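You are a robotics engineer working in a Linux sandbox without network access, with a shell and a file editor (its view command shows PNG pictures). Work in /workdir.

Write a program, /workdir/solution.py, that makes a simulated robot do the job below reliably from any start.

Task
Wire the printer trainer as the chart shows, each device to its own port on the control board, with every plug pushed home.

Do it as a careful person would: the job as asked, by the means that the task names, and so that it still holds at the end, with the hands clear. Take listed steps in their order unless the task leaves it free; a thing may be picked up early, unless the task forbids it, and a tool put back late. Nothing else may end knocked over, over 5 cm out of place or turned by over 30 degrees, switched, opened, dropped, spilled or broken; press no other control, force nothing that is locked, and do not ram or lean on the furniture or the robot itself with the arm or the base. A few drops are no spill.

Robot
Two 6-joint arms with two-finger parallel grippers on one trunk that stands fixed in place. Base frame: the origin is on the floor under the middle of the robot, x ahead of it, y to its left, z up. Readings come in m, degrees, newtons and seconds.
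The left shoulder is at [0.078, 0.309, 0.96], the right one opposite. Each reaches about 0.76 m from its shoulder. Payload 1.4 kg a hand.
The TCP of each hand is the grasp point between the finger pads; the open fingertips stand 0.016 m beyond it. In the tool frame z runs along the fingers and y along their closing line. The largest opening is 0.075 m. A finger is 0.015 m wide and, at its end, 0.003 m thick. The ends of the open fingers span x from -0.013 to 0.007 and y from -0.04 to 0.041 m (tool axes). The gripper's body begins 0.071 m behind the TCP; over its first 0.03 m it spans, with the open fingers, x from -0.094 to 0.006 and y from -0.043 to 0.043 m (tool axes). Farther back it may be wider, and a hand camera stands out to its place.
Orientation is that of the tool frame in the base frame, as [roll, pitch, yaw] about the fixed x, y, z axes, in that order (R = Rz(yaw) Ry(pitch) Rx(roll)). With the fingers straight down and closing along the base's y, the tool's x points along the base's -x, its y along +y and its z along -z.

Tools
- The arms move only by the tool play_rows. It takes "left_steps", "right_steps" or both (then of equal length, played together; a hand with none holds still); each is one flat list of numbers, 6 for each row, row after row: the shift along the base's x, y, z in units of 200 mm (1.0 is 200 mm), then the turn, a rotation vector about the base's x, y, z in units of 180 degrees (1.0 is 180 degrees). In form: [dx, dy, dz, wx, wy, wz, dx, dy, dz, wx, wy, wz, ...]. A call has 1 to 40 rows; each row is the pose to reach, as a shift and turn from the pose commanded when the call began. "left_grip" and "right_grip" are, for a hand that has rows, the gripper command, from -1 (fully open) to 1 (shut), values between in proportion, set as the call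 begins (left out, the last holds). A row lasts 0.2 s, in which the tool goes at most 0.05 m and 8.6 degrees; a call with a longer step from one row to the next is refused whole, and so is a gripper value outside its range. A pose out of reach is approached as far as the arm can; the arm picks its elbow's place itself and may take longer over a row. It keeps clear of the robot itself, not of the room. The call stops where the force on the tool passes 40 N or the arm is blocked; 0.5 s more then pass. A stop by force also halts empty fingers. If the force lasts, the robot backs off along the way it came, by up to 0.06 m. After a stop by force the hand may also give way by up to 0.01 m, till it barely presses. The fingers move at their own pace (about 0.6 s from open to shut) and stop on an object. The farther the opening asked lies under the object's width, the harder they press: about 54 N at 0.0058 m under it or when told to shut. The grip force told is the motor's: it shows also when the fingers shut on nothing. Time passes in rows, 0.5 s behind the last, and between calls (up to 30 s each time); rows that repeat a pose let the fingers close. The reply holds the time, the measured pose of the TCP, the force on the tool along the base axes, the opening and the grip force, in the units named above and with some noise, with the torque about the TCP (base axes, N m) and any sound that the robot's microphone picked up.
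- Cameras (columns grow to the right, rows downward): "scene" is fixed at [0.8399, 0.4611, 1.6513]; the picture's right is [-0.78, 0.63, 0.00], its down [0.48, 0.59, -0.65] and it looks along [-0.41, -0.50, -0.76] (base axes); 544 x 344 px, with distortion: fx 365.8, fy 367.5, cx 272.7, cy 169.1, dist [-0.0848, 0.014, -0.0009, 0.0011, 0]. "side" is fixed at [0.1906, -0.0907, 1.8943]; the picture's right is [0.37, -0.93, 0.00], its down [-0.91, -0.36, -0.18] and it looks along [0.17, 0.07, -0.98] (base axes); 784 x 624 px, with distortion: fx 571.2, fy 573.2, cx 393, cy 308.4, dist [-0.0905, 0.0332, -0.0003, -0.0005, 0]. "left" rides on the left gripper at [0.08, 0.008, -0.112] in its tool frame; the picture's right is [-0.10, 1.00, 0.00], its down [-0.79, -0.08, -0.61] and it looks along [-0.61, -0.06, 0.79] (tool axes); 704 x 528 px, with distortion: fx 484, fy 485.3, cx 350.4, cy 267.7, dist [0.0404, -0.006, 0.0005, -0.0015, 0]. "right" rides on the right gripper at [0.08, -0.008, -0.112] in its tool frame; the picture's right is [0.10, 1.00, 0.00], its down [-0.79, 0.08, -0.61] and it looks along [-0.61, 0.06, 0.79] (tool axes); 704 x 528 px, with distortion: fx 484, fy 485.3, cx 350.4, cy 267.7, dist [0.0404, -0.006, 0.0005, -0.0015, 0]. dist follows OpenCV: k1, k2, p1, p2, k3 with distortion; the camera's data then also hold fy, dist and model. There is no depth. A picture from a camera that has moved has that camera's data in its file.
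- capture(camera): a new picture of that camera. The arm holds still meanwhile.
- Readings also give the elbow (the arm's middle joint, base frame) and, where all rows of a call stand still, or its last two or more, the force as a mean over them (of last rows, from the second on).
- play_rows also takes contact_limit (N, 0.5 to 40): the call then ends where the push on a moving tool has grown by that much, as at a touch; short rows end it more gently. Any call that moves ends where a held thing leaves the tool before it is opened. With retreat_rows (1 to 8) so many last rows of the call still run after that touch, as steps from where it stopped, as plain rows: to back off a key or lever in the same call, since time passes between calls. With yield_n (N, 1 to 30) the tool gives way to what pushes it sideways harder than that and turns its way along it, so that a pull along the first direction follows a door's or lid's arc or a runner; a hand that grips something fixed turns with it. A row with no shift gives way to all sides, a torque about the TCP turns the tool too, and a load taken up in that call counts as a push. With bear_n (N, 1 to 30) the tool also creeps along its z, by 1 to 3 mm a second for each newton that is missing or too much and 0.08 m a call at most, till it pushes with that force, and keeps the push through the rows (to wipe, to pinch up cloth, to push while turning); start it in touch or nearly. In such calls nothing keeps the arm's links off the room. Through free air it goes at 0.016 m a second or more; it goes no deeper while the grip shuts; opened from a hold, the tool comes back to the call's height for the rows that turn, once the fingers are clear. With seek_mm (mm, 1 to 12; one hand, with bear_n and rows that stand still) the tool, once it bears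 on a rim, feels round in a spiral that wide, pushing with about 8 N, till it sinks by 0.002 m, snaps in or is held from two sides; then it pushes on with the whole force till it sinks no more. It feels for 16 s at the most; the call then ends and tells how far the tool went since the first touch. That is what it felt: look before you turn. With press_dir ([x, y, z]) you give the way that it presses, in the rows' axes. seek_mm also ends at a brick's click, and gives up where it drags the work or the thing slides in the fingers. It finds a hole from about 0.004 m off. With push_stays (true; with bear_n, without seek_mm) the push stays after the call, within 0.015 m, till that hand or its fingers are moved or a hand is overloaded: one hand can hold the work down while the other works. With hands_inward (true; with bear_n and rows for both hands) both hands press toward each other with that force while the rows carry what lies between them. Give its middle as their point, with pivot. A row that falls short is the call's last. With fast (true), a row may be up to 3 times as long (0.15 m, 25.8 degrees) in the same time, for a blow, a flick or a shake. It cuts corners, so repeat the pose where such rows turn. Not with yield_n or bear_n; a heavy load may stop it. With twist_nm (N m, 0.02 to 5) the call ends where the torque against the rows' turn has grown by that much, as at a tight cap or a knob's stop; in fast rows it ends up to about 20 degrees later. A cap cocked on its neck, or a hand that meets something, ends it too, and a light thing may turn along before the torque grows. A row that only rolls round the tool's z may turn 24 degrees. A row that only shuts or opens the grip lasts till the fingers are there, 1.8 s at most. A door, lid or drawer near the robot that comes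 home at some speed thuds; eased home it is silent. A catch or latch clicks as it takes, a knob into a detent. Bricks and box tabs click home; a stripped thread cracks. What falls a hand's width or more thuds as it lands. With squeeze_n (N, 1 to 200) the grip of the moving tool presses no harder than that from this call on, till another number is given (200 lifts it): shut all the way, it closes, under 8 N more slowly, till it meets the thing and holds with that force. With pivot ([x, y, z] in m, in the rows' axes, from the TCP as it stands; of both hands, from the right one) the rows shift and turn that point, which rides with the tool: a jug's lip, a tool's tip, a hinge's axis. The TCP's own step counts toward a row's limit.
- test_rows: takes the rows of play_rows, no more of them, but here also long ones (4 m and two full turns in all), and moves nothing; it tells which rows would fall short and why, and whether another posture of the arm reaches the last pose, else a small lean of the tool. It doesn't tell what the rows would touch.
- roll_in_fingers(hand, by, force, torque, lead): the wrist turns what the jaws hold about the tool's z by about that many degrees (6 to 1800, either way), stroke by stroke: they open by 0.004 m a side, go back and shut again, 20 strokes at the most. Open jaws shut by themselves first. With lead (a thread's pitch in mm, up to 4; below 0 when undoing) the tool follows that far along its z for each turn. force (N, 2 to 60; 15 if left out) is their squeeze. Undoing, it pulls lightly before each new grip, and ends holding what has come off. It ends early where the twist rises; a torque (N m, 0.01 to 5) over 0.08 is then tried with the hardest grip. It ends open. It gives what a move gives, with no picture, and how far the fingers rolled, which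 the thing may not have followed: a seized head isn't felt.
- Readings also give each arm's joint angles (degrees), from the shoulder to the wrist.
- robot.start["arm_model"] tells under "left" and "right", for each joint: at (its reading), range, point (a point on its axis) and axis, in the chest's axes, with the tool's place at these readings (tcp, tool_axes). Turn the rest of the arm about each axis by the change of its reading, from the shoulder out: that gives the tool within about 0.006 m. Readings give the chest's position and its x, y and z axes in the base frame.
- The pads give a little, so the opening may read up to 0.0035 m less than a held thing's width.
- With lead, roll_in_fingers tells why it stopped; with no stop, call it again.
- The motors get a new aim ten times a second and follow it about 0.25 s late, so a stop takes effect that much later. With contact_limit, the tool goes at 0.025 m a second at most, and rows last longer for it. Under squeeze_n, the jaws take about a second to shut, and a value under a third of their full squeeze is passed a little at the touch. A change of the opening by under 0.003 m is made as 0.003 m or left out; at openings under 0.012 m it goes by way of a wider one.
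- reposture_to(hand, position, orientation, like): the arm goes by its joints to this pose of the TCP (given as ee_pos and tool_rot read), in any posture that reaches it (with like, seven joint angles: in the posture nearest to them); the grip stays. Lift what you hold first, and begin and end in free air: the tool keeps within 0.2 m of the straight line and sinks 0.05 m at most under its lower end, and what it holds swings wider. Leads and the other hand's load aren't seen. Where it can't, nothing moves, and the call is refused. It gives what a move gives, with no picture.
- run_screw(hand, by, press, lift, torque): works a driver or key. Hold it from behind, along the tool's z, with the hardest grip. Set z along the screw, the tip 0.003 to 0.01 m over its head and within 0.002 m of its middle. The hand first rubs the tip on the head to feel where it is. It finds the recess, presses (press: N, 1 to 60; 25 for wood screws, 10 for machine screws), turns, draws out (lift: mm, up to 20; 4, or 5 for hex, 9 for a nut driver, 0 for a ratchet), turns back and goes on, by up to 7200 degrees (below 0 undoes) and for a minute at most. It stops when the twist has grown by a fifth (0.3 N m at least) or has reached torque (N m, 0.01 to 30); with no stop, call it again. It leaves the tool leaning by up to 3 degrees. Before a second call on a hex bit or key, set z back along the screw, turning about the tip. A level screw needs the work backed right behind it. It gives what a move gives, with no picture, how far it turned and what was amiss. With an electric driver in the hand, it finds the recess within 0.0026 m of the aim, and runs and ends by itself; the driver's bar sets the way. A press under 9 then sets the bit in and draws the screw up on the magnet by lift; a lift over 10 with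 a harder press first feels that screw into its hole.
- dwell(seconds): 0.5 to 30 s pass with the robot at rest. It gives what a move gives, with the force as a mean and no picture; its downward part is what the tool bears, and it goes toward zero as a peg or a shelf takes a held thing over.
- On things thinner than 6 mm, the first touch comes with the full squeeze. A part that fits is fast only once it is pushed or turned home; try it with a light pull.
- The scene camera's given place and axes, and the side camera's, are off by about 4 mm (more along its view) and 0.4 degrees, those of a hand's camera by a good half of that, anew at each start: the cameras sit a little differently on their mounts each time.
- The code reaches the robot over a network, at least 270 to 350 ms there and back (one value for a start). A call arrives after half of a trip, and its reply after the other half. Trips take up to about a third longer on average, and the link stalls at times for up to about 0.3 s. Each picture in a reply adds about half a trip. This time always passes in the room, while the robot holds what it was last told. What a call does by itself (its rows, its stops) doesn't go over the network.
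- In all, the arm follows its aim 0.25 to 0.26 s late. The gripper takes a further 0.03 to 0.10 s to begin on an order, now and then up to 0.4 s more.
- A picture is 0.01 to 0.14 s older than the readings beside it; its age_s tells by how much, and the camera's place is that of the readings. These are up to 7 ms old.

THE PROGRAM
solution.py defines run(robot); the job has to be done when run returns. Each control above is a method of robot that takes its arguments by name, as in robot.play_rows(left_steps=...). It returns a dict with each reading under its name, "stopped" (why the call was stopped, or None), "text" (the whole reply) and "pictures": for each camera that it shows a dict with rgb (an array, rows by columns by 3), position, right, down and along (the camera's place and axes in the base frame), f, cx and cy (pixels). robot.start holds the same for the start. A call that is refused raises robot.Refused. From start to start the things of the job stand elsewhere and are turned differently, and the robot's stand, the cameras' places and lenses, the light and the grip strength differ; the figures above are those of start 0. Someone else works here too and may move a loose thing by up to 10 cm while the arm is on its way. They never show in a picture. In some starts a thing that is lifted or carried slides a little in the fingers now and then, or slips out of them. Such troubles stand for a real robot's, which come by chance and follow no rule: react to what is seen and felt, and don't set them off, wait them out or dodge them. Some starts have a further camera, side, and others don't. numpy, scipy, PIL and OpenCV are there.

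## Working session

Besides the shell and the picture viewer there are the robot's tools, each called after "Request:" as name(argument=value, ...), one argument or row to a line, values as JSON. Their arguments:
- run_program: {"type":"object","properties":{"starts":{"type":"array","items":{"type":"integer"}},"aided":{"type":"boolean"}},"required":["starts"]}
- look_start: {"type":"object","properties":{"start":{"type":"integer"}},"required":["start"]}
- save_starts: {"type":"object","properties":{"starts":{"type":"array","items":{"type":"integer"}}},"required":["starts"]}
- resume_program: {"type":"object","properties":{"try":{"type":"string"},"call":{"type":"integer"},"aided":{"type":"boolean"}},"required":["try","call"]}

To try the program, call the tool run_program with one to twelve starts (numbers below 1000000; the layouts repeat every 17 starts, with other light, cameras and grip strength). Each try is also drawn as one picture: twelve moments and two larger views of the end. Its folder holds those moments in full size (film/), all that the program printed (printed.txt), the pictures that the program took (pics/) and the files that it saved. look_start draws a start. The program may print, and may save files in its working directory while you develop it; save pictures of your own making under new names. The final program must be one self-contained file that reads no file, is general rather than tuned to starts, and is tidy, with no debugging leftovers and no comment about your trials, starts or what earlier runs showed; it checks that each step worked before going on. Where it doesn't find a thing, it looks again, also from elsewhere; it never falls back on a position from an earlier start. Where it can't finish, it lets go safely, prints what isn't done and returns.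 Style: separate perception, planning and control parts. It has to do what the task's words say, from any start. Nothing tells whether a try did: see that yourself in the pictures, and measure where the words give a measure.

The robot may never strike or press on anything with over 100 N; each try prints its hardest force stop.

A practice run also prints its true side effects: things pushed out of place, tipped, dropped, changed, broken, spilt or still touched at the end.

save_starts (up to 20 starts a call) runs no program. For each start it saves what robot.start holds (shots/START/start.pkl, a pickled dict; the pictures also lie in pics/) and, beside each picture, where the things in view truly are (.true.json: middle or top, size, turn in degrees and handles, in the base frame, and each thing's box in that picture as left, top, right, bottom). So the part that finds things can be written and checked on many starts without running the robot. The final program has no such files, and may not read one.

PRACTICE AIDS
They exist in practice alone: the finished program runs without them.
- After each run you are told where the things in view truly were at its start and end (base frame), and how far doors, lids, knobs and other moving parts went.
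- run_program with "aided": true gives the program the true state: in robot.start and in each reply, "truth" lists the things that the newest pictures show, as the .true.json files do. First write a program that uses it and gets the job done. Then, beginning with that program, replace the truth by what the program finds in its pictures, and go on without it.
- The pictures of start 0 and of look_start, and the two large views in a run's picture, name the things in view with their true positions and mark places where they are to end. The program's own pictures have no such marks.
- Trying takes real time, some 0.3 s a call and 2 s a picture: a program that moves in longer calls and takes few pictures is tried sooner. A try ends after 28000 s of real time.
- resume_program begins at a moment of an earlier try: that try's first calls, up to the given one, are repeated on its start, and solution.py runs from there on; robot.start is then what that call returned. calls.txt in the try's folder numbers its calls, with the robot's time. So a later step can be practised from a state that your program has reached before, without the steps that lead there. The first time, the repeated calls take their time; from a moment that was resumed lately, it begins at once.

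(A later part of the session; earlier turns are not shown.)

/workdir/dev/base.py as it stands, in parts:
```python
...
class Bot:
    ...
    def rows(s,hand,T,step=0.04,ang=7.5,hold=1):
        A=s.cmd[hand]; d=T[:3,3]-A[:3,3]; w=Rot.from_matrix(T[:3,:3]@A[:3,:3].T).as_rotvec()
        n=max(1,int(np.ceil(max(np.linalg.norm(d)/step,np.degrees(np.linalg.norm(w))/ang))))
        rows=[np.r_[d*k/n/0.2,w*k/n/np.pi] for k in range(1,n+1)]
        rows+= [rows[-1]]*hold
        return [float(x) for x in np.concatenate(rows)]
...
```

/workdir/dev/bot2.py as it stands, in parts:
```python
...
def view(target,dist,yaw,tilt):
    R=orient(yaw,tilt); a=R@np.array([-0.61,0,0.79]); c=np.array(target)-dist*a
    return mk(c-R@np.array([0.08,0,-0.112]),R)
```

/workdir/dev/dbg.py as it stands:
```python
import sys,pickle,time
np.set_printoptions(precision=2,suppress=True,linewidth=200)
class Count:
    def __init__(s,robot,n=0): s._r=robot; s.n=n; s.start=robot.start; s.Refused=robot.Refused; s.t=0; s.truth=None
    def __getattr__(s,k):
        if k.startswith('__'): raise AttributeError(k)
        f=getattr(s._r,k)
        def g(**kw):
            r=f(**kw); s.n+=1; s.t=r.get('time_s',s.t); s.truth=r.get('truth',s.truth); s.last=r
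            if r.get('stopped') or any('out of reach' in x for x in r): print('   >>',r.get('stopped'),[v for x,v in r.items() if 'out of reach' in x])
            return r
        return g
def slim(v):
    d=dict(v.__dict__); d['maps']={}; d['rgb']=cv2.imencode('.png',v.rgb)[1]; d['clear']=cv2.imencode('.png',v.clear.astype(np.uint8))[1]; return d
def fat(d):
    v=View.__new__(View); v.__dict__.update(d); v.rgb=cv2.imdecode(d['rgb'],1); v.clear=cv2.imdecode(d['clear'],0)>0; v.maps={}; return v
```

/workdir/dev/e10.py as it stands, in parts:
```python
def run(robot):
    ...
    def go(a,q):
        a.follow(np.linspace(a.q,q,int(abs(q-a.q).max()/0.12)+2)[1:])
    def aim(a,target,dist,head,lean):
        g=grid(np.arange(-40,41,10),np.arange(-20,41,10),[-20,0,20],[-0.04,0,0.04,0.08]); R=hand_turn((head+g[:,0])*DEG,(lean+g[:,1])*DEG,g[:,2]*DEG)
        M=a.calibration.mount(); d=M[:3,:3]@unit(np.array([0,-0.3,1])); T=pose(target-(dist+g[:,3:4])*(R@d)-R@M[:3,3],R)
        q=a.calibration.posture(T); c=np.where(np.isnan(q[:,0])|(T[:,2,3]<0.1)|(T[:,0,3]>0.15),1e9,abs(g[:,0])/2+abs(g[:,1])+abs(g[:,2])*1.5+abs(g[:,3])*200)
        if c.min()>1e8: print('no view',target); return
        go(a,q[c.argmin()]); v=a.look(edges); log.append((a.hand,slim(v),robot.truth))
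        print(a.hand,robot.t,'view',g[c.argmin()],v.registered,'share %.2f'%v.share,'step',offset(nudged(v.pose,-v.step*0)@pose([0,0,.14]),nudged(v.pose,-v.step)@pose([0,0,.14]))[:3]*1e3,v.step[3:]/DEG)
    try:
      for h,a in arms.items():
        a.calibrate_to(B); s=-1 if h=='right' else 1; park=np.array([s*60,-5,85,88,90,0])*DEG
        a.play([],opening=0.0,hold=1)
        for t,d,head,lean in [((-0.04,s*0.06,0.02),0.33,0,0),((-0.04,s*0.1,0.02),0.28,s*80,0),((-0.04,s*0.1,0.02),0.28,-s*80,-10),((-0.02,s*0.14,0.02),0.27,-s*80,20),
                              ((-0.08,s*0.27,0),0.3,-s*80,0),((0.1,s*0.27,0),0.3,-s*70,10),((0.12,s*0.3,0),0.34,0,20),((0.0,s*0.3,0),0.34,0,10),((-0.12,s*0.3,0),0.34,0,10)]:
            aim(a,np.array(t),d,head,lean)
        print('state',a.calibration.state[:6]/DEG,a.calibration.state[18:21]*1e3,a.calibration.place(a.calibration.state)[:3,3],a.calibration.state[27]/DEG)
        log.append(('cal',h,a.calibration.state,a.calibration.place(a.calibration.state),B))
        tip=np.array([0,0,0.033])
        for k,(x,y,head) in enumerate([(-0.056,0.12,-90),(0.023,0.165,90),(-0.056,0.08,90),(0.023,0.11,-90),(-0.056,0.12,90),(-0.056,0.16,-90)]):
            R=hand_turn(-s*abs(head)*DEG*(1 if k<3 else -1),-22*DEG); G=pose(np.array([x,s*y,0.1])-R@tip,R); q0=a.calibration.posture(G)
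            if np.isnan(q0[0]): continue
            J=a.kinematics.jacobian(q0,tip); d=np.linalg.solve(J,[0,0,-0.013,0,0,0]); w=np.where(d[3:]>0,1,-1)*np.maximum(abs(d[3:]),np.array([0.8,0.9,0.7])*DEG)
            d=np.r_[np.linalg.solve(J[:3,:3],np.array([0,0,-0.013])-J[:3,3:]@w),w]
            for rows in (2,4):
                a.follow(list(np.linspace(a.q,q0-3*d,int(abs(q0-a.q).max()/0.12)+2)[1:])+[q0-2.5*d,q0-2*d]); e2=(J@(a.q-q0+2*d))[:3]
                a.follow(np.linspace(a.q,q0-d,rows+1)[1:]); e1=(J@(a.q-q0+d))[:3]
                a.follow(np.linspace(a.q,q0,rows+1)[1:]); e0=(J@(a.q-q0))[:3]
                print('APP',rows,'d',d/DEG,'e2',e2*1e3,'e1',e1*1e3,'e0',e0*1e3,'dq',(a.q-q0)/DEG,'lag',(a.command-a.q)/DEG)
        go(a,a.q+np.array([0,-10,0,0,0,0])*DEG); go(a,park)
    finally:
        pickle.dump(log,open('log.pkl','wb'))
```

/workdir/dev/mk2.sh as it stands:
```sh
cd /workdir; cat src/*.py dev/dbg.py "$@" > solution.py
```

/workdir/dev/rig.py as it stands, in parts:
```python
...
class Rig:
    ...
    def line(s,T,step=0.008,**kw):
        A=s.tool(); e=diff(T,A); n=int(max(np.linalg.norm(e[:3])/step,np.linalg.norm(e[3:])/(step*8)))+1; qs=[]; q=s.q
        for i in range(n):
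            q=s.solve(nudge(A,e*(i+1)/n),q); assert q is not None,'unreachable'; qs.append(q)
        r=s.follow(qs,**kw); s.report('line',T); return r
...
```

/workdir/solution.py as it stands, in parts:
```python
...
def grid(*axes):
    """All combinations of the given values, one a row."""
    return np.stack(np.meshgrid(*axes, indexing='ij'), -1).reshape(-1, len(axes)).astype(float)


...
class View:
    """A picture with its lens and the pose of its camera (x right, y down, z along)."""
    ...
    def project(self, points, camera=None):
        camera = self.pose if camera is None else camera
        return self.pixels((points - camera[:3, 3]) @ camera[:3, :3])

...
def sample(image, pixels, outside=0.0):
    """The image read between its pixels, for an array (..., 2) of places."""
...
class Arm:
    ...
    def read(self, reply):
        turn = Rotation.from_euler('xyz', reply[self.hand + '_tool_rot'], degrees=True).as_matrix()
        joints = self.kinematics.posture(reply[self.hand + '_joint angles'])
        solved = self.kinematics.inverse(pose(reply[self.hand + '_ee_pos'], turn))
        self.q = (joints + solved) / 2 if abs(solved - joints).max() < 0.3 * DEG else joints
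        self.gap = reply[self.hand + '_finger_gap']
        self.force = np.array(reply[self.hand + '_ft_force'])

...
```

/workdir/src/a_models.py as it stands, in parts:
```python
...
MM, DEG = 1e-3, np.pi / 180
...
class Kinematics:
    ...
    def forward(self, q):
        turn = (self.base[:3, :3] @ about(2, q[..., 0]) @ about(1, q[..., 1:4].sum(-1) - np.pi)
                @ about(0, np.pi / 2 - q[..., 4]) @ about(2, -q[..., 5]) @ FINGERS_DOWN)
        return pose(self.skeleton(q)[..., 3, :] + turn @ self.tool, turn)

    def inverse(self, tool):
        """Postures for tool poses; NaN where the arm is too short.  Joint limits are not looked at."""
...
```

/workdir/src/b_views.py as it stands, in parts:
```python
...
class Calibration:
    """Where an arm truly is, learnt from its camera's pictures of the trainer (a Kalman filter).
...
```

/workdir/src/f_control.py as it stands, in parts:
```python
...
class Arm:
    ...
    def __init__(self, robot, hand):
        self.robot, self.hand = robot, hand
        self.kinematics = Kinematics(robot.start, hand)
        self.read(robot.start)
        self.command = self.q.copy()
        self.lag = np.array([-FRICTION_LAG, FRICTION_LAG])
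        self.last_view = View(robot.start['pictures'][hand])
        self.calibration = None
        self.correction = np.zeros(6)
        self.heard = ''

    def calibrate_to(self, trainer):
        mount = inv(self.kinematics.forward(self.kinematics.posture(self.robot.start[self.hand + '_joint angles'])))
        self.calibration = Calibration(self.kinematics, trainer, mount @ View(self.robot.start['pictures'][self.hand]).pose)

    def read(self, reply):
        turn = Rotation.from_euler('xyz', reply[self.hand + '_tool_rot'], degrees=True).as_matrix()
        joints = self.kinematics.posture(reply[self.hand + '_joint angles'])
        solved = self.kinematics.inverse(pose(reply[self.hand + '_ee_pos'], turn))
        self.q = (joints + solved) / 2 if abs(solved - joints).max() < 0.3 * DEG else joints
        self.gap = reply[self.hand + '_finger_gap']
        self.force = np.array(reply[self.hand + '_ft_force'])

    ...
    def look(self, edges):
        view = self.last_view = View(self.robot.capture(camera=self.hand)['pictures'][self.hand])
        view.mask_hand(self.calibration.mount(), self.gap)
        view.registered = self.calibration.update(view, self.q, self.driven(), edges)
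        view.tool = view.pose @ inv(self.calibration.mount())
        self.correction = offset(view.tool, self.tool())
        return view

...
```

View /workdir/runs/013_start1/film.png

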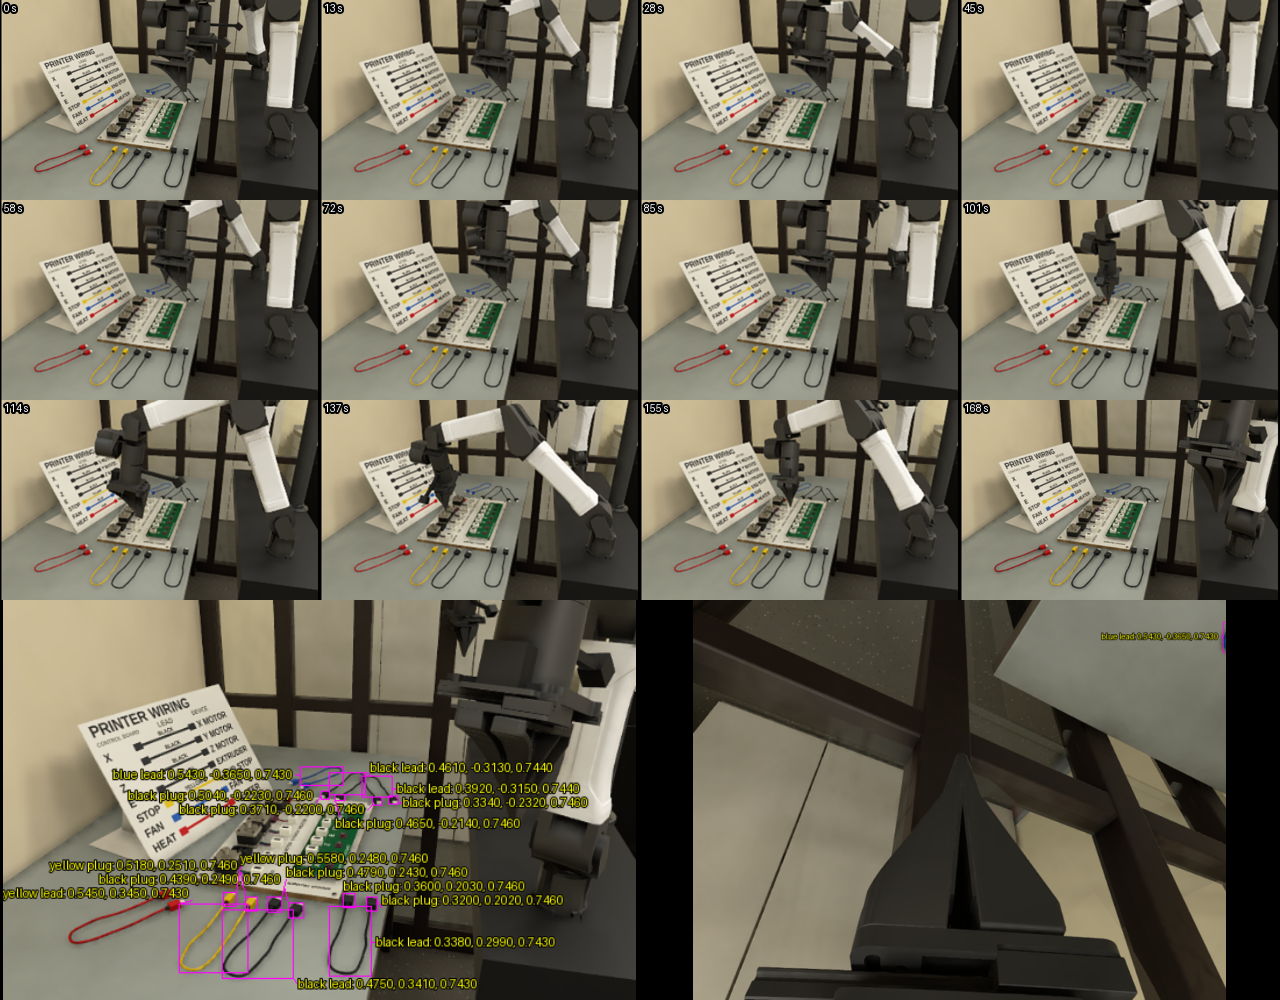

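```bash
cd /workdir; cat > /tmp/t.py <<'E'
exec(open('/workdir/solution.py').read())
tr=pickle.load(open('/workdir/dev/trainers.pkl','rb')); rows=[]
for z in (0,0.74):
  ims=[]
  for s in (0,1,3,8,9):
    st=pickle.load(open(f'/workdir/shots/{s}/start.pkl','rb')); v=View(st['pictures']['side']); c=tr[s][0][:2,3]
    xs=np.arange(0.7,-0.7,-0.004); ys=np.arange(0.3,-1.1,-0.004); P=grid(xs+c[0],ys+c[1],[z]); im=sample(v.rgb,v.project(P)).reshape(len(xs),len(ys),3)
    im=(255*(im/255)**0.6).astype(np.uint8)[...,::-1].copy()
    for y in (-0.5,-0.6,-0.7): cv2.line(im,(int((0.3-y)/0.004),0),(int((0.3-y)/0.004),350),(0,255,255),1)
    for x in (-0.2,0): cv2.line(im,(0,int((0.7-x)/0.004)),(350,int((0.7-x)/0.004)),(0,255,0),1)
    ims.append(im)
  rows.append(np.hstack(ims))
cv2.imwrite('/tmp/m.png',np.vstack(rows))
for s in range(17):
    st=pickle.load(open(f'/workdir/shots/{s}/start.pkl','rb')); c=tr[s][0][:3,3]; print(s,c[:2],np.array(st['right_ee_pos'])-c,np.array(st['left_ee_pos'])-c)
E
python3 /tmp/t.py
```

```text
0 [ 0.51 -0.19] [-0.27 -0.3   0.24] [-0.22  0.62  0.28]
1 [0.51 0.01] [-0.24 -0.07  0.26] [-0.19  0.22  0.26]
2 [ 0.4  -0.24] [-0.13 -0.04  0.24] [-0.1   0.63  0.24]
3 [ 0.41 -0.23] [-0.12 -0.04  0.27] [-0.11  0.62  0.24]
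4 [ 0.46 -0.24] [-0.11 -0.08  0.24] [-0.19  0.29  0.24]
5 [ 0.51 -0.14] [-0.2   0.01  0.24] [-0.24  0.59  0.24]
6 [ 0.41 -0.09] [-0.1  -0.05  0.24] [-0.14  0.55  0.24]
7 [ 0.51 -0.09] [-0.21 -0.04  0.24] [-0.22  0.25  0.26]
8 [ 0.4  -0.19] [-0.09 -0.06  0.28] [-0.11  0.59  0.24]
9 [ 0.41 -0.24] [-0.1  -0.05  0.24] [-0.11  0.63  0.23]
10 [ 0.51 -0.24] [-0.19  0.02  0.23] [-0.22  0.64  0.23]
11 [ 0.46 -0.14] [-0.17 -0.02  0.27] [-0.18  0.58  0.28]
12 [ 0.41 -0.19] [-0.07 -0.01  0.24] [-0.11  0.61  0.24]
13 [ 0.41 -0.24] [-0.09  0.    0.27] [-0.1   0.63  0.24]
14 [ 0.41 -0.09] [-0.11 -0.04  0.24] [-0.15  0.55  0.27]
15 [ 0.46 -0.14] [-0.21 -0.34  0.24] [-0.18  0.59  0.28]
16 [ 0.51 -0.09] [-0.19 -0.01  0.24] [-0.21  0.23  0.24]
```

View /tmp/m.png

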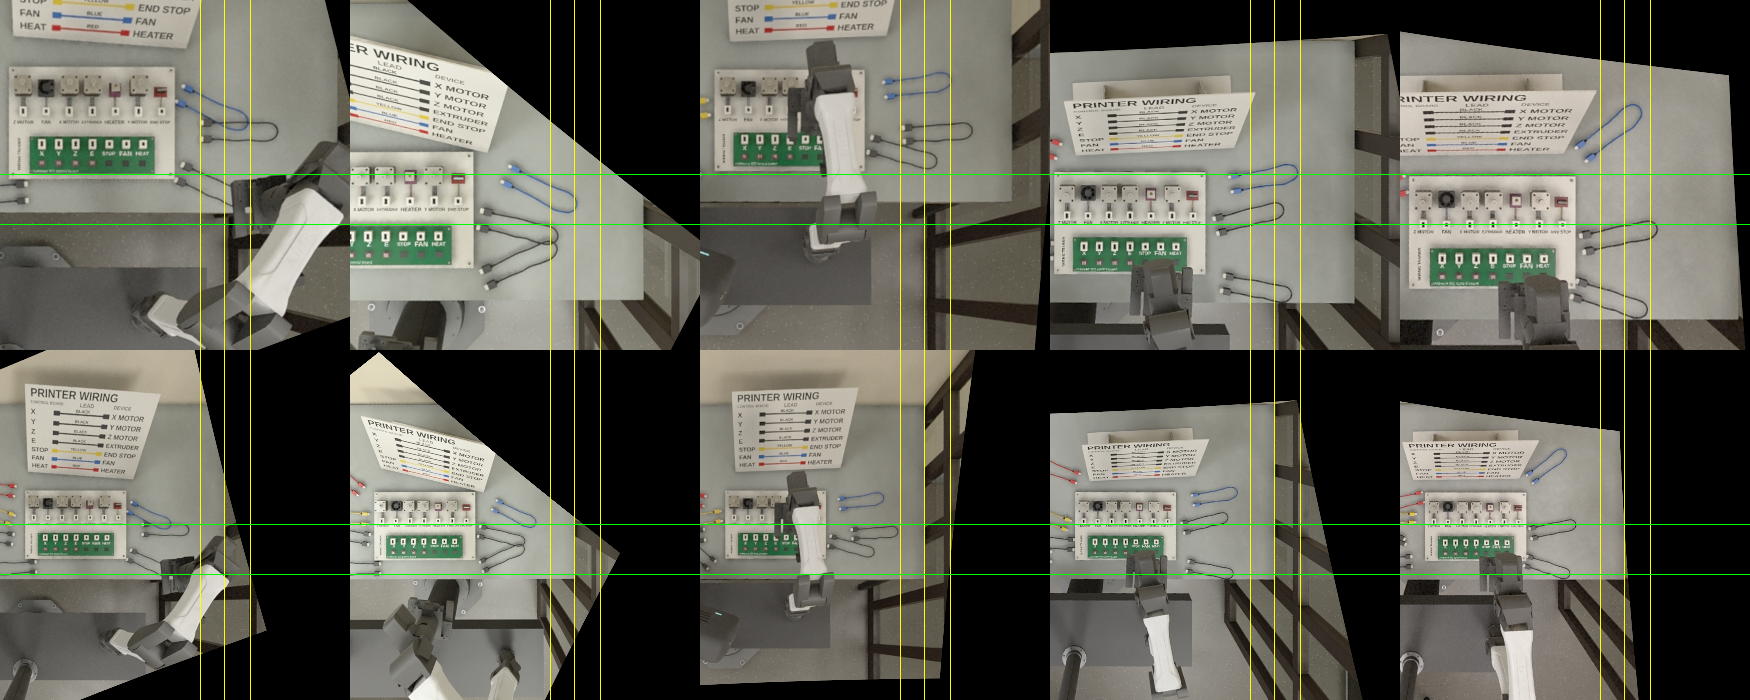

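```bash
cd /workdir; python3 - <<'E'
s=open('src/f_control.py').read()
old=s[s.index("    def calibrate_to"):s.index("    def read(")]
s=s.replace(old,'')
s=s.replace("""        self.last_view = View(robot.start['pictures'][hand])
""","""        self.mount = inv(self.kinematics.forward(self.q)) @ View(robot.start['pictures'][hand]).pose
""")
s=s.replace("""        view = self.last_view = View(self.robot.capture(camera=self.hand)['pictures'][self.hand])
""","""        view = View(self.robot.capture(camera=self.hand)['pictures'][self.hand])
        view.dq = self.kinematics.inverse(view.pose @ inv(self.mount)) - self.q
        self.q = self.q + view.dq
""")
open('src/f_control.py','w').write(s)
s=open('dev/e10.py').read()
s=s.replace("a.calibrate_to(B);","a.calibration=Calibration(a.kinematics,B,a.mount);").replace("park=np.array([s*60,-5,85,88,90,0])*DEG","park=np.array([s*(25 if s>0 or B[1,3]<-0.12 else 5),-5,85,84,90,-s*20])*DEG")
s=s[:s.index("        tip=np.array")]+s[s.index("        go(a,a.q+np.array([0,-10"):]
s=s.replace("log.append((a.hand,slim(v),robot.truth))","v.q=a.q; v.cmd=a.command; v.mount=a.mount; log.append((a.hand,slim(v),robot.truth))").replace("v.step[3:]/DEG)","v.step[3:]/DEG,'dq',v.dq/DEG)").replace("(T[:,0,3]>0.15)","(T[:,0,3]>0.15)|(T[:,1,3]<-0.38)")
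open('dev/e10.py','w').write(s)
E
sh dev/mk2.sh dev/e10.py
```

```text
(no output)
```

Request:
run_program(
  starts=[4,5,6,7,8,9,10,11,12],
  aided=true,
)

```text
start 4: the program ran to its end; ended at 75 s after 42 calls; force stops 0; side effects: none; picture: runs/014_start4/film.png
truly, at the start (base frame, m): black lead middle [0.287, 0.069, 0.743]; black plug middle [0.297, -0.029, 0.746], turned -162.0 degrees; black plug middle [0.336, -0.016, 0.746], turned -162.0 degrees; black lead middle [0.404, -0.57, 0.743]; black plug middle [0.345, -0.491, 0.746], turned 25.0 degrees; black plug middle [0.381, -0.474, 0.746], turned 25.0 degrees; black lead middle [0.36, 0.148, 0.743]; black plug middle [0.367, 0.05, 0.746], turned -164.0 degrees; black plug middle [0.406, 0.06, 0.746], turned -164.0 degrees; black lead middle [0.472, -0.567, 0.743]; black plug middle [0.435, -0.475, 0.746], turned 10.0 degrees; black plug middle [0.474, -0.468, 0.746], turned 10.0 degrees; yellow lead middle [0.454, 0.145, 0.743]; yellow plug middle [0.471, 0.048, 0.746], turned -158.0 degrees; yellow plug middle [0.508, 0.063, 0.746], turned -158.0 degrees; blue lead middle [0.557, -0.557, 0.743]
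truly, at the end (base frame, m): black lead middle [0.287, 0.069, 0.743]; black plug middle [0.297, -0.029, 0.746], turned -162.0 degrees; black plug middle [0.336, -0.016, 0.746], turned -162.0 degrees; black lead middle [0.404, -0.57, 0.743]; black plug middle [0.345, -0.491, 0.746], turned 25.0 degrees; black plug middle [0.381, -0.474, 0.746], turned 25.0 degrees; black lead middle [0.36, 0.148, 0.743]; black plug middle [0.367, 0.05, 0.746], turned -164.0 degrees; black plug middle [0.406, 0.06, 0.746], turned -164.0 degrees; black lead middle [0.472, -0.567, 0.743]; black plug middle [0.435, -0.475, 0.746], turned 10.0 degrees; black plug middle [0.474, -0.468, 0.746], turned 10.0 degrees; yellow lead middle [0.454, 0.145, 0.743]; yellow plug middle [0.471, 0.048, 0.746], turned -158.0 degrees; yellow plug middle [0.508, 0.063, 0.746], turned -158.0 degrees; blue lead middle [0.557, -0.557, 0.743]

start 5: the program ran to its end; ended at 76 s after 42 calls; force stops 0; side effects: none; picture: runs/014_start5/film.png
truly, at the start (base frame, m): black lead middle [0.362, 0.26, 0.743]; black plug middle [0.347, 0.162, 0.746], turned -176.0 degrees; black plug middle [0.387, 0.165, 0.746], turned -176.0 degrees; black lead middle [0.418, -0.485, 0.744]; black plug middle [0.371, -0.398, 0.746], turned 19.0 degrees; black plug middle [0.404, -0.386, 0.746], turned 15.0 degrees; black lead middle [0.393, 0.183, 0.744]; black plug middle [0.394, 0.085, 0.746], turned -167.0 degrees; black plug middle [0.433, 0.092, 0.746], turned -167.0 degrees; black lead middle [0.467, -0.477, 0.744]; black plug middle [0.472, -0.375, 0.746], turned -10.0 degrees; black plug middle [0.509, -0.391, 0.746], turned -10.0 degrees; yellow lead middle [0.488, 0.172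, 0.743]; yellow plug middle [0.516, 0.078, 0.746], turned -152.0 degrees; yellow plug middle [0.552, 0.097, 0.746], turned -152.0 degrees; blue lead middle [0.573, -0.483, 0.743]
truly, at the end (base frame, m): black lead middle [0.362, 0.26, 0.743]; black plug middle [0.347, 0.162, 0.746], turned -176.0 degrees; black plug middle [0.387, 0.165, 0.746], turned -176.0 degrees; black lead middle [0.418, -0.485, 0.744]; black plug middle [0.371, -0.398, 0.746], turned 19.0 degrees; black plug middle [0.404, -0.386, 0.746], turned 15.0 degrees; black lead middle [0.393, 0.183, 0.744]; black plug middle [0.394, 0.085, 0.746], turned -167.0 degrees; black plug middle [0.433, 0.092, 0.746], turned -167.0 degrees; black lead middle [0.467, -0.477, 0.744]; black plug middle [0.472, -0.375, 0.746], turned -10.0 degrees; black plug middle [0.509, -0.391, 0.746], turned -10.0 degrees; yellow lead middle [0.488, 0.172, 0.743]; yellow plug middle [0.516, 0.078, 0.746], turned -152.0 degrees; yellow plug middle [0.552, 0.097, 0.746], turned -152.0 degrees; blue lead middle [0.573, -0.483, 0.743]

start 6: the program ran to its end; ended at 72 s after 42 calls; force stops 0; side effects: none; picture: runs/014_start6/film.png
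truly, at the start (base frame, m): black lead middle [0.24, 0.237, 0.743]; black plug middle [0.251, 0.139, 0.746], turned -162.0 degrees; black plug middle [0.289, 0.152, 0.746], turned -162.0 degrees; black lead middle [0.272, -0.455, 0.743]; black plug middle [0.28, -0.356, 0.746], turned -16.0 degrees; black plug middle [0.318, -0.367, 0.746], turned -16.0 degrees; black lead middle [0.401, 0.3, 0.743]; black plug middle [0.343, 0.224, 0.746], turned 156.0 degrees; black plug middle [0.375, 0.203, 0.746], turned 156.0 degrees; black lead middle [0.403, -0.466, 0.743]; black plug middle [0.363, -0.375, 0.746], turned 13.0 degrees; black plug middle [0.402, -0.367, 0.746], turned 13.0 degrees; yellow lead middle [0.441, 0.315, 0.745]; yellow plug middle [0.455, 0.217, 0.746], turned -164.0 degrees; yellow plug middle [0.471, 0.226, 0.746], turned -173.0 degrees; blue lead middle [0.558, -0.472, 0.743]
truly, at the end (base frame, m): black lead middle [0.24, 0.237, 0.743]; black plug middle [0.251, 0.139, 0.746], turned -162.0 degrees; black plug middle [0.289, 0.152, 0.746], turned -162.0 degrees; black lead middle [0.272, -0.455, 0.743]; black plug middle [0.28, -0.356, 0.746], turned -16.0 degrees; black plug middle [0.318, -0.367, 0.746], turned -16.0 degrees; black lead middle [0.401, 0.3, 0.743]; black plug middle [0.343, 0.224, 0.746], turned 156.0 degrees; black plug middle [0.375, 0.203, 0.746], turned 156.0 degrees; black lead middle [0.403, -0.466, 0.743]; black plug middle [0.363, -0.375, 0.746], turned 13.0 degrees; black plug middle [0.402, -0.367, 0.746], turned 13.0 degrees; yellow lead middle [0.441, 0.315, 0.745]; yellow plug middle [0.455, 0.217, 0.746], turned -164.0 degrees; yellow plug middle [0.471, 0.226, 0.746], turned -173.0 degrees; blue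 lead middle [0.558, -0.472, 0.743]

start 7: the program ran to its end; ended at 77 s after 42 calls; force stops 0; side effects: none; picture: runs/014_start7/film.png
truly, at the start (base frame, m): black lead middle [0.345, 0.255, 0.743]; black plug middle [0.34, 0.156, 0.746], turned -171.0 degrees; black plug middle [0.38, 0.162, 0.746], turned -171.0 degrees; black lead middle [0.415, -0.405, 0.743]; black plug middle [0.35, -0.33, 0.746], turned 29.0 degrees; black plug middle [0.385, -0.31, 0.746], turned 29.0 degrees; black lead middle [0.423, 0.307, 0.743]; black plug middle [0.424, 0.205, 0.746], turned -173.0 degrees; black plug middle [0.456, 0.219, 0.746], turned -172.0 degrees; black lead middle [0.501, -0.438, 0.744]; black plug middle [0.48, -0.336, 0.746], turned 2.0 degrees; black plug middle [0.523, -0.346, 0.746], turned 5.0 degrees; yellow lead middle [0.501, 0.289, 0.743]; yellow plug middle [0.509, 0.193, 0.746], turned -163.0 degrees; yellow plug middle [0.548, 0.201, 0.746], turned -163.0 degrees; blue lead middle [0.553, -0.465, 0.744]
truly, at the end (base frame, m): black lead middle [0.345, 0.255, 0.743]; black plug middle [0.34, 0.156, 0.746], turned -171.0 degrees; black plug middle [0.38, 0.162, 0.746], turned -171.0 degrees; black lead middle [0.415, -0.405, 0.743]; black plug middle [0.35, -0.33, 0.746], turned 29.0 degrees; black plug middle [0.385, -0.31, 0.746], turned 29.0 degrees; black lead middle [0.423, 0.307, 0.743]; black plug middle [0.424, 0.205, 0.746], turned -173.0 degrees; black plug middle [0.456, 0.219, 0.746], turned -172.0 degrees; black lead middle [0.501, -0.438, 0.744]; black plug middle [0.48, -0.336, 0.746], turned 2.0 degrees; black plug middle [0.523, -0.346, 0.746], turned 5.0 degrees; yellow lead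 middle [0.501, 0.289, 0.743]; yellow plug middle [0.509, 0.193, 0.746], turned -163.0 degrees; yellow plug middle [0.548, 0.201, 0.746], turned -163.0 degrees; blue lead middle [0.553, -0.465, 0.744]

start 8: the program ran to its end; ended at 78 s after 42 calls; force stops 0; side effects: none; picture: runs/014_start8/film.png
truly, at the start (base frame, m): black lead middle [0.287, 0.216, 0.743]; black plug middle [0.267, 0.119, 0.746], turned -180.0 degrees; black plug middle [0.307, 0.119, 0.746], turned -180.0 degrees; black lead middle [0.229, -0.546, 0.743]; black plug middle [0.228, -0.447, 0.746], turned -11.0 degrees; black plug middle [0.267, -0.455, 0.746], turned -11.0 degrees; black lead middle [0.342, 0.125, 0.743]; black plug middle [0.316, 0.03, 0.746], turned 178.0 degrees; black plug middle [0.356, 0.029, 0.746], turned 178.0 degrees; black lead middle [0.428, -0.526, 0.743]; black plug middle [0.385, -0.437, 0.746], turned 14.0 degrees; black plug middle [0.424, -0.427, 0.746], turned 14.0 degrees; yellow lead middle [0.449, 0.139, 0.743]; yellow plug middle [0.398, 0.055, 0.746], turned 160.0 degrees; yellow plug middle [0.435, 0.041, 0.746], turned 160.0 degrees; blue lead middle [0.531, -0.566, 0.743]
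truly, at the end (base frame, m): black lead middle [0.287, 0.216, 0.743]; black plug middle [0.267, 0.119, 0.746], turned -180.0 degrees; black plug middle [0.307, 0.119, 0.746], turned -180.0 degrees; black lead middle [0.229, -0.546, 0.743]; black plug middle [0.228, -0.447, 0.746], turned -11.0 degrees; black plug middle [0.267, -0.455, 0.746], turned -11.0 degrees; black lead middle [0.342, 0.125, 0.743]; black plug middle [0.316, 0.03, 0.746], turned 178.0 degrees; black plug middle [0.356, 0.029, 0.746], turned 178.0 degrees; black lead middle [0.428, -0.526, 0.743]; black plug middle [0.385, -0.437, 0.746], turned 14.0 degrees; black plug middle [0.424, -0.427, 0.746], turned 14.0 degrees; yellow lead middle [0.449, 0.139, 0.743]; yellow plug middle [0.398, 0.055, 0.746], turned 160.0 degrees; yellow plug middle [0.435, 0.041, 0.746], turned 160.0 degrees; blue lead middle [0.531, -0.566, 0.743]

start 9: the program ran to its end; ended at 71 s after 42 calls; force stops 0; side effects: none; picture: runs/014_start9/film.png
truly, at the start (base frame, m): black lead middle [0.265, 0.123, 0.743]; black plug middle [0.25, 0.026, 0.746], turned -177.0 degrees; black plug middle [0.29, 0.028, 0.746], turned -177.0 degrees; black lead middle [0.237, -0.544, 0.743]; black plug middle [0.249, -0.445, 0.746], turned -19.0 degrees; black plug middle [0.287, -0.458, 0.746], turned -19.0 degrees; black lead middle [0.384, 0.143, 0.743]; black plug middle [0.343, 0.05, 0.746], turned 163.0 degrees; black plug middle [0.365, 0.054, 0.746], turned 152.0 degrees; black lead middle [0.403, -0.566, 0.743]; black plug middle [0.364, -0.475, 0.746], turned 11.0 degrees; black plug middle [0.403, -0.467, 0.746], turned 11.0 degrees; yellow lead middle [0.444, 0.108, 0.744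]; yellow plug middle [0.426, 0.013, 0.746], turned -179.0 degrees; yellow plug middle [0.459, 0.01, 0.746], turned 179.0 degrees; blue lead middle [0.663, -0.543, 0.743]
truly, at the end (base frame, m): black lead middle [0.265, 0.123, 0.743]; black plug middle [0.25, 0.026, 0.746], turned -177.0 degrees; black plug middle [0.29, 0.028, 0.746], turned -177.0 degrees; black lead middle [0.237, -0.544, 0.743]; black plug middle [0.249, -0.445, 0.746], turned -19.0 degrees; black plug middle [0.287, -0.458, 0.746], turned -19.0 degrees; black lead middle [0.384, 0.143, 0.743]; black plug middle [0.343, 0.05, 0.746], turned 163.0 degrees; black plug middle [0.365, 0.054, 0.746], turned 152.0 degrees; black lead middle [0.403, -0.566, 0.743]; black plug middle [0.364, -0.475, 0.746], turned 11.0 degrees; black plug middle [0.403, -0.467, 0.746], turned 11.0 degrees; yellow lead middle [0.444, 0.108, 0.744]; yellow plug middle [0.426, 0.013, 0.746], turned -179.0 degrees; yellow plug middle [0.459, 0.01, 0.746], turned 179.0 degrees; blue lead middle [0.663, -0.543, 0.743]

start 10: the program ran to its end; ended at 77 s after 42 calls; force stops 0; side effects: none; picture: runs/014_start10/film.png
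truly, at the start (base frame, m): black lead middle [0.381, 0.106, 0.743]; black plug middle [0.347, 0.013, 0.746], turned 169.0 degrees; black plug middle [0.379, 0.009, 0.746], turned 169.0 degrees; black lead middle [0.318, -0.542, 0.743]; black plug middle [0.33, -0.444, 0.746], turned -18.0 degrees; black plug middle [0.368, -0.456, 0.746], turned -18.0 degrees; black lead middle [0.442, 0.086, 0.744]; black plug middle [0.438, -0.013, 0.746], turned -171.0 degrees; black plug middle [0.476, -0.006, 0.746], turned -170.0 degrees; black lead middle [0.449, -0.582, 0.743]; black plug middle [0.441, -0.484, 0.746], turned -7.0 degrees; black plug middle [0.481, -0.488, 0.746], turned -7.0 degrees; yellow lead middle [0.55, 0.106, 0.743]; yellow plug middle [0.517, 0.013, 0.746], turned 172.0 degrees; yellow plug middle [0.557, 0.007, 0.746], turned 172.0 degrees; blue lead middle [0.551, -0.568, 0.743]
truly, at the end (base frame, m): black lead middle [0.381, 0.106, 0.743]; black plug middle [0.347, 0.013, 0.746], turned 169.0 degrees; black plug middle [0.379, 0.009, 0.746], turned 169.0 degrees; black lead middle [0.318, -0.542, 0.743]; black plug middle [0.33, -0.444, 0.746], turned -18.0 degrees; black plug middle [0.368, -0.456, 0.746], turned -18.0 degrees; black lead middle [0.442, 0.086, 0.744]; black plug middle [0.438, -0.013, 0.746], turned -171.0 degrees; black plug middle [0.476, -0.006, 0.746], turned -170.0 degrees; black lead middle [0.449, -0.582, 0.743]; black plug middle [0.441, -0.484, 0.746], turned -7.0 degrees; black plug middle [0.481, -0.488, 0.746], turned -7.0 degrees; yellow lead middle [0.55, 0.106, 0.743]; yellow plug middle [0.517, 0.013, 0.746], turned 172.0 degrees; yellow plug middle [0.557, 0.007, 0.746], turned 172.0 degrees; blue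 lead middle [0.551, -0.568, 0.743]

start 11: the program ran to its end; ended at 74 s after 42 calls; force stops 0; side effects: none; picture: runs/014_start11/film.png
truly, at the start (base frame, m): black lead middle [0.354, 0.249, 0.743]; black plug middle [0.3, 0.167, 0.746], turned 159.0 degrees; black plug middle [0.337, 0.152, 0.746], turned 159.0 degrees; black lead middle [0.297, -0.516, 0.743]; black plug middle [0.329, -0.422, 0.746], turned -30.0 degrees; black plug middle [0.363, -0.442, 0.746], turned -30.0 degrees; black lead middle [0.316, 0.173, 0.747]; black plug middle [0.325, 0.078, 0.746], turned -165.0 degrees; black plug middle [0.364, 0.088, 0.746], turned -165.0 degrees; black lead middle [0.392, -0.46, 0.743]; black plug middle [0.396, -0.36, 0.746], turned -17.0 degrees; black plug middle [0.434, -0.371, 0.746], turned -17.0 degrees; yellow lead middle [0.442, 0.202, 0.743]; yellow plug middle [0.461, 0.106, 0.746], turned -157.0 degrees; yellow plug middle [0.498, 0.121, 0.746], turned -157.0 degrees; blue lead middle [0.594, -0.443, 0.743]
truly, at the end (base frame, m): black lead middle [0.354, 0.249, 0.743]; black plug middle [0.3, 0.167, 0.746], turned 159.0 degrees; black plug middle [0.337, 0.152, 0.746], turned 159.0 degrees; black lead middle [0.297, -0.516, 0.743]; black plug middle [0.329, -0.422, 0.746], turned -30.0 degrees; black plug middle [0.363, -0.442, 0.746], turned -30.0 degrees; black lead middle [0.316, 0.173, 0.747]; black plug middle [0.325, 0.078, 0.746], turned -165.0 degrees; black plug middle [0.364, 0.088, 0.746], turned -165.0 degrees; black lead middle [0.392, -0.46, 0.743]; black plug middle [0.396, -0.36, 0.746], turned -17.0 degrees; black plug middle [0.434, -0.371, 0.746], turned -17.0 degrees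; yellow lead middle [0.442, 0.202, 0.743]; yellow plug middle [0.461, 0.106, 0.746], turned -157.0 degrees; yellow plug middle [0.498, 0.121, 0.746], turned -157.0 degrees; blue lead middle [0.594, -0.443, 0.743]

start 12: the program ran to its end; ended at 69 s after 42 calls; force stops 0; side effects: none; picture: runs/014_start12/film.png
truly, at the start (base frame, m): black lead middle [0.253, 0.133, 0.743]; black plug middle [0.256, 0.034, 0.746], turned -166.0 degrees; black plug middle [0.295, 0.044, 0.746], turned -166.0 degrees; black lead middle [0.295, -0.541, 0.743]; black plug middle [0.289, -0.442, 0.746], turned -8.0 degrees; black plug middle [0.329, -0.448, 0.746], turned -8.0 degrees; black lead middle [0.372, 0.192, 0.744]; black plug middle [0.327, 0.102, 0.746], turned 164.0 degrees; black plug middle [0.352, 0.101, 0.746], turned 153.0 degrees; black lead middle [0.402, -0.578, 0.743]; black plug middle [0.385, -0.481, 0.746], turned -1.0 degrees; black plug middle [0.425, -0.482, 0.746], turned -1.0 degrees; yellow lead middle [0.428, 0.18, 0.744]; yellow plug middle [0.417, 0.086, 0.746], turned -173.0 degrees; yellow plug middle [0.452, 0.082, 0.746], turned -175.0 degrees; blue lead middle [0.521, -0.553, 0.743]
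truly, at the end (base frame, m): black lead middle [0.253, 0.133, 0.743]; black plug middle [0.256, 0.034, 0.746], turned -166.0 degrees; black plug middle [0.295, 0.044, 0.746], turned -166.0 degrees; black lead middle [0.295, -0.541, 0.743]; black plug middle [0.289, -0.442, 0.746], turned -8.0 degrees; black plug middle [0.329, -0.448, 0.746], turned -8.0 degrees; black lead middle [0.372, 0.192, 0.744]; black plug middle [0.327, 0.102, 0.746], turned 164.0 degrees; black plug middle [0.352, 0.101, 0.746], turned 153.0 degrees; black lead middle [0.402, -0.578, 0.743]; black plug middle [0.385, -0.481, 0.746], turned -1.0 degrees; black plug middle [0.425, -0.482, 0.746], turned -1.0 degrees; yellow lead middle [0.428, 0.18, 0.744]; yellow plug middle [0.417, 0.086, 0.746], turned -173.0 degrees; yellow plug middle [0.452, 0.082, 0.746], turned -175.0 degrees; blue lead middle [0.521, -0.553, 0.743]
```

```bash
cd /workdir; cat runs/014_start6/out.txt | cut -c1-200; ls -la --time-style=full-iso runs/014_start*/log.pkl runs/014_start*/solution.py | cut -c45-54,70-
```

```text
trainer [ 0.41 -0.08  0.74] -2.0
right 2.5 view [0. 0. 0. 0.] True share 0.97 step [-5.74  9.09  1.98] [-2.85  1.55  0.07] dq [-0.05  0.04 -0.07 -0.59  0.21  0.15]
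right 6.0 view [0. 0. 0. 0.] True share 0.99 step [-0.34  0.12 -0.72] [ 0.02 -0.06 -0.01] dq [-0.    0.02 -0.15 -0.47  0.09  1.4 ]
right 12.4 view [0. 0. 0. 0.] True share 1.00 step [-2.05 -3.17  0.06] [ 0.07 -0.52 -0.07] dq [-0.19 -0.05  0.07  0.09 -0.21 -1.78]
right 15.0 view [0. 0. 0. 0.] True share 0.99 step [ 1.08 -0.25  1.71] [ 0.1  -0.01 -0.07] dq [-0.02 -0.    0.05  1.11  1.08  0.65]
right 17.7 view [0. 0. 0. 0.] True share 0.90 step [0.66 1.75 0.61] [ 0.2  -0.27 -0.03] dq [-0.25  0.02 -0.   -0.66 -0.44 -1.3 ]
right 21.0 view [0. 0. 0. 0.] True share 0.99 step [-0.07  0.85  1.97] [ 0.19 -0.1   0.01] dq [-0.11  0.03 -0.22  0.89  0.29  0.32]
right 24.3 view [  0.   -20.     0.    -0.04] True share 1.00 step [-0.23  0.63 -0.37] [0.05 0.13 0.03] dq [-0.   -0.05  0.06  0.04 -0.17  1.25]
right 26.6 view [ 0.    0.    0.   -0.04] True share 0.99 step [-0.11  0.3   0.84] [ 0.06 -0.08 -0.09] dq [-0.06 -0.17  0.04 -0.18  0.19  0.01]
right 28.9 view [0. 0. 0. 0.] True share 0.88 step [0.32 0.65 0.75] [ 0.2  -0.23 -0.08] dq [ 0.01 -0.    0.1  -0.42  0.09 -0.1 ]
state [-0.08 -1.2   1.29  2.    1.69 -1.48] [ 2.14 -0.45 -2.13] [ 0.4  -0.1   0.74] 1.5153034435182293
left 38.6 view [ 0.    0.    0.   -0.04] True share 0.90 step [-2.87 15.6   2.59] [-0.08  0.93  5.09] dq [-0.15  0.08 -0.16  0.16  0.04 -0.63]
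left 42.2 view [0. 0. 0. 0.] True share 0.88 step [ 4.81 -3.01  0.53] [-0.2  -0.02 -0.15] dq [ 0.03  0.07 -0.04 -0.15  0.1  -1.16]
left 48.6 view [0. 0. 0. 0.] True share 0.92 step [ 0.47  0.57 -0.53] [ 0.02  0.51 -0.11] dq [-0.05 -0.08  0.11 -0.2   0.11  1.53]
left 51.2 view [  0.   -10.     0.    -0.04] True share 0.98 step [-0.67 -1.52 -0.79] [-0.04 -0.29 -0.02] dq [ 0.01 -0.   -0.24  0.91 -0.37  0.  ]
left 54.5 view [0. 0. 0. 0.] True share 1.00 step [ 0.29 -0.86  0.06] [-0.12 -0.05 -0.08] dq [ 0.16 -0.18  0.18 -1.07  0.47  0.4 ]
left 57.8 view [  0. -10.   0.   0.] True share 1.00 step [ 1.58 -2.14  1.36] [-0.31 -0.11 -0.01] dq [ 0.01 -0.11  0.11  0.36  0.1  -0.05]
left 62.6 view [ 10. -20. -20.   0.] True share 0.62 step [1.59 0.35 1.29] [-0.07 -0.31  0.09] dq [ 0.01  0.06 -0.15  0.04  0.31 -0.67]
left 65.2 view [ 0.    0.    0.   -0.04] True share 0.94 step [ 0.63 -0.56  1.52] [-0.19 -0.28  0.11] dq [-0.01  0.08 -0.12  0.32 -0.43 -0.29]
left 67.7 view [0. 0. 0. 0.] True share 1.00 step [-0.33 -1.5   0.61] [-0.32 -0.15 -0.02] dq [-0.04 -0.04  0.08 -0.46  0.04 -0.03]
state [ 0.47 -0.59 -0.17  0.54  0.95 -6.5 ] [-0.15 -2.44 -1.39] [ 0.41 -0.09  0.74] 2.078226100103034
 17:29:34. runs/014_start10/log.pkl
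 17:28:20. runs/014_start10/solution.py
 17:30:13. runs/014_start11/log.pkl
 17:29:05. runs/014_start11/solution.py
 17:30:07. runs/014_start12/log.pkl
 17:29:04. runs/014_start12/solution.py
 17:30:11. runs/014_start4/log.pkl
 17:29:03. runs/014_start4/solution.py
 17:29:31. runs/014_start5/log.pkl
 17:28:19. runs/014_start5/solution.py
 17:30:10. runs/014_start6/log.pkl
 17:29:05. runs/014_start6/solution.py
 17:30:41. runs/014_start7/log.pkl
 17:29:40. runs/014_start7/solution.py
 17:29:31. runs/014_start8/log.pkl
 17:28:17. runs/014_start8/solution.py
 17:29:26. runs/014_start9/log.pkl
 17:28:18. runs/014_start9/solution.py
```

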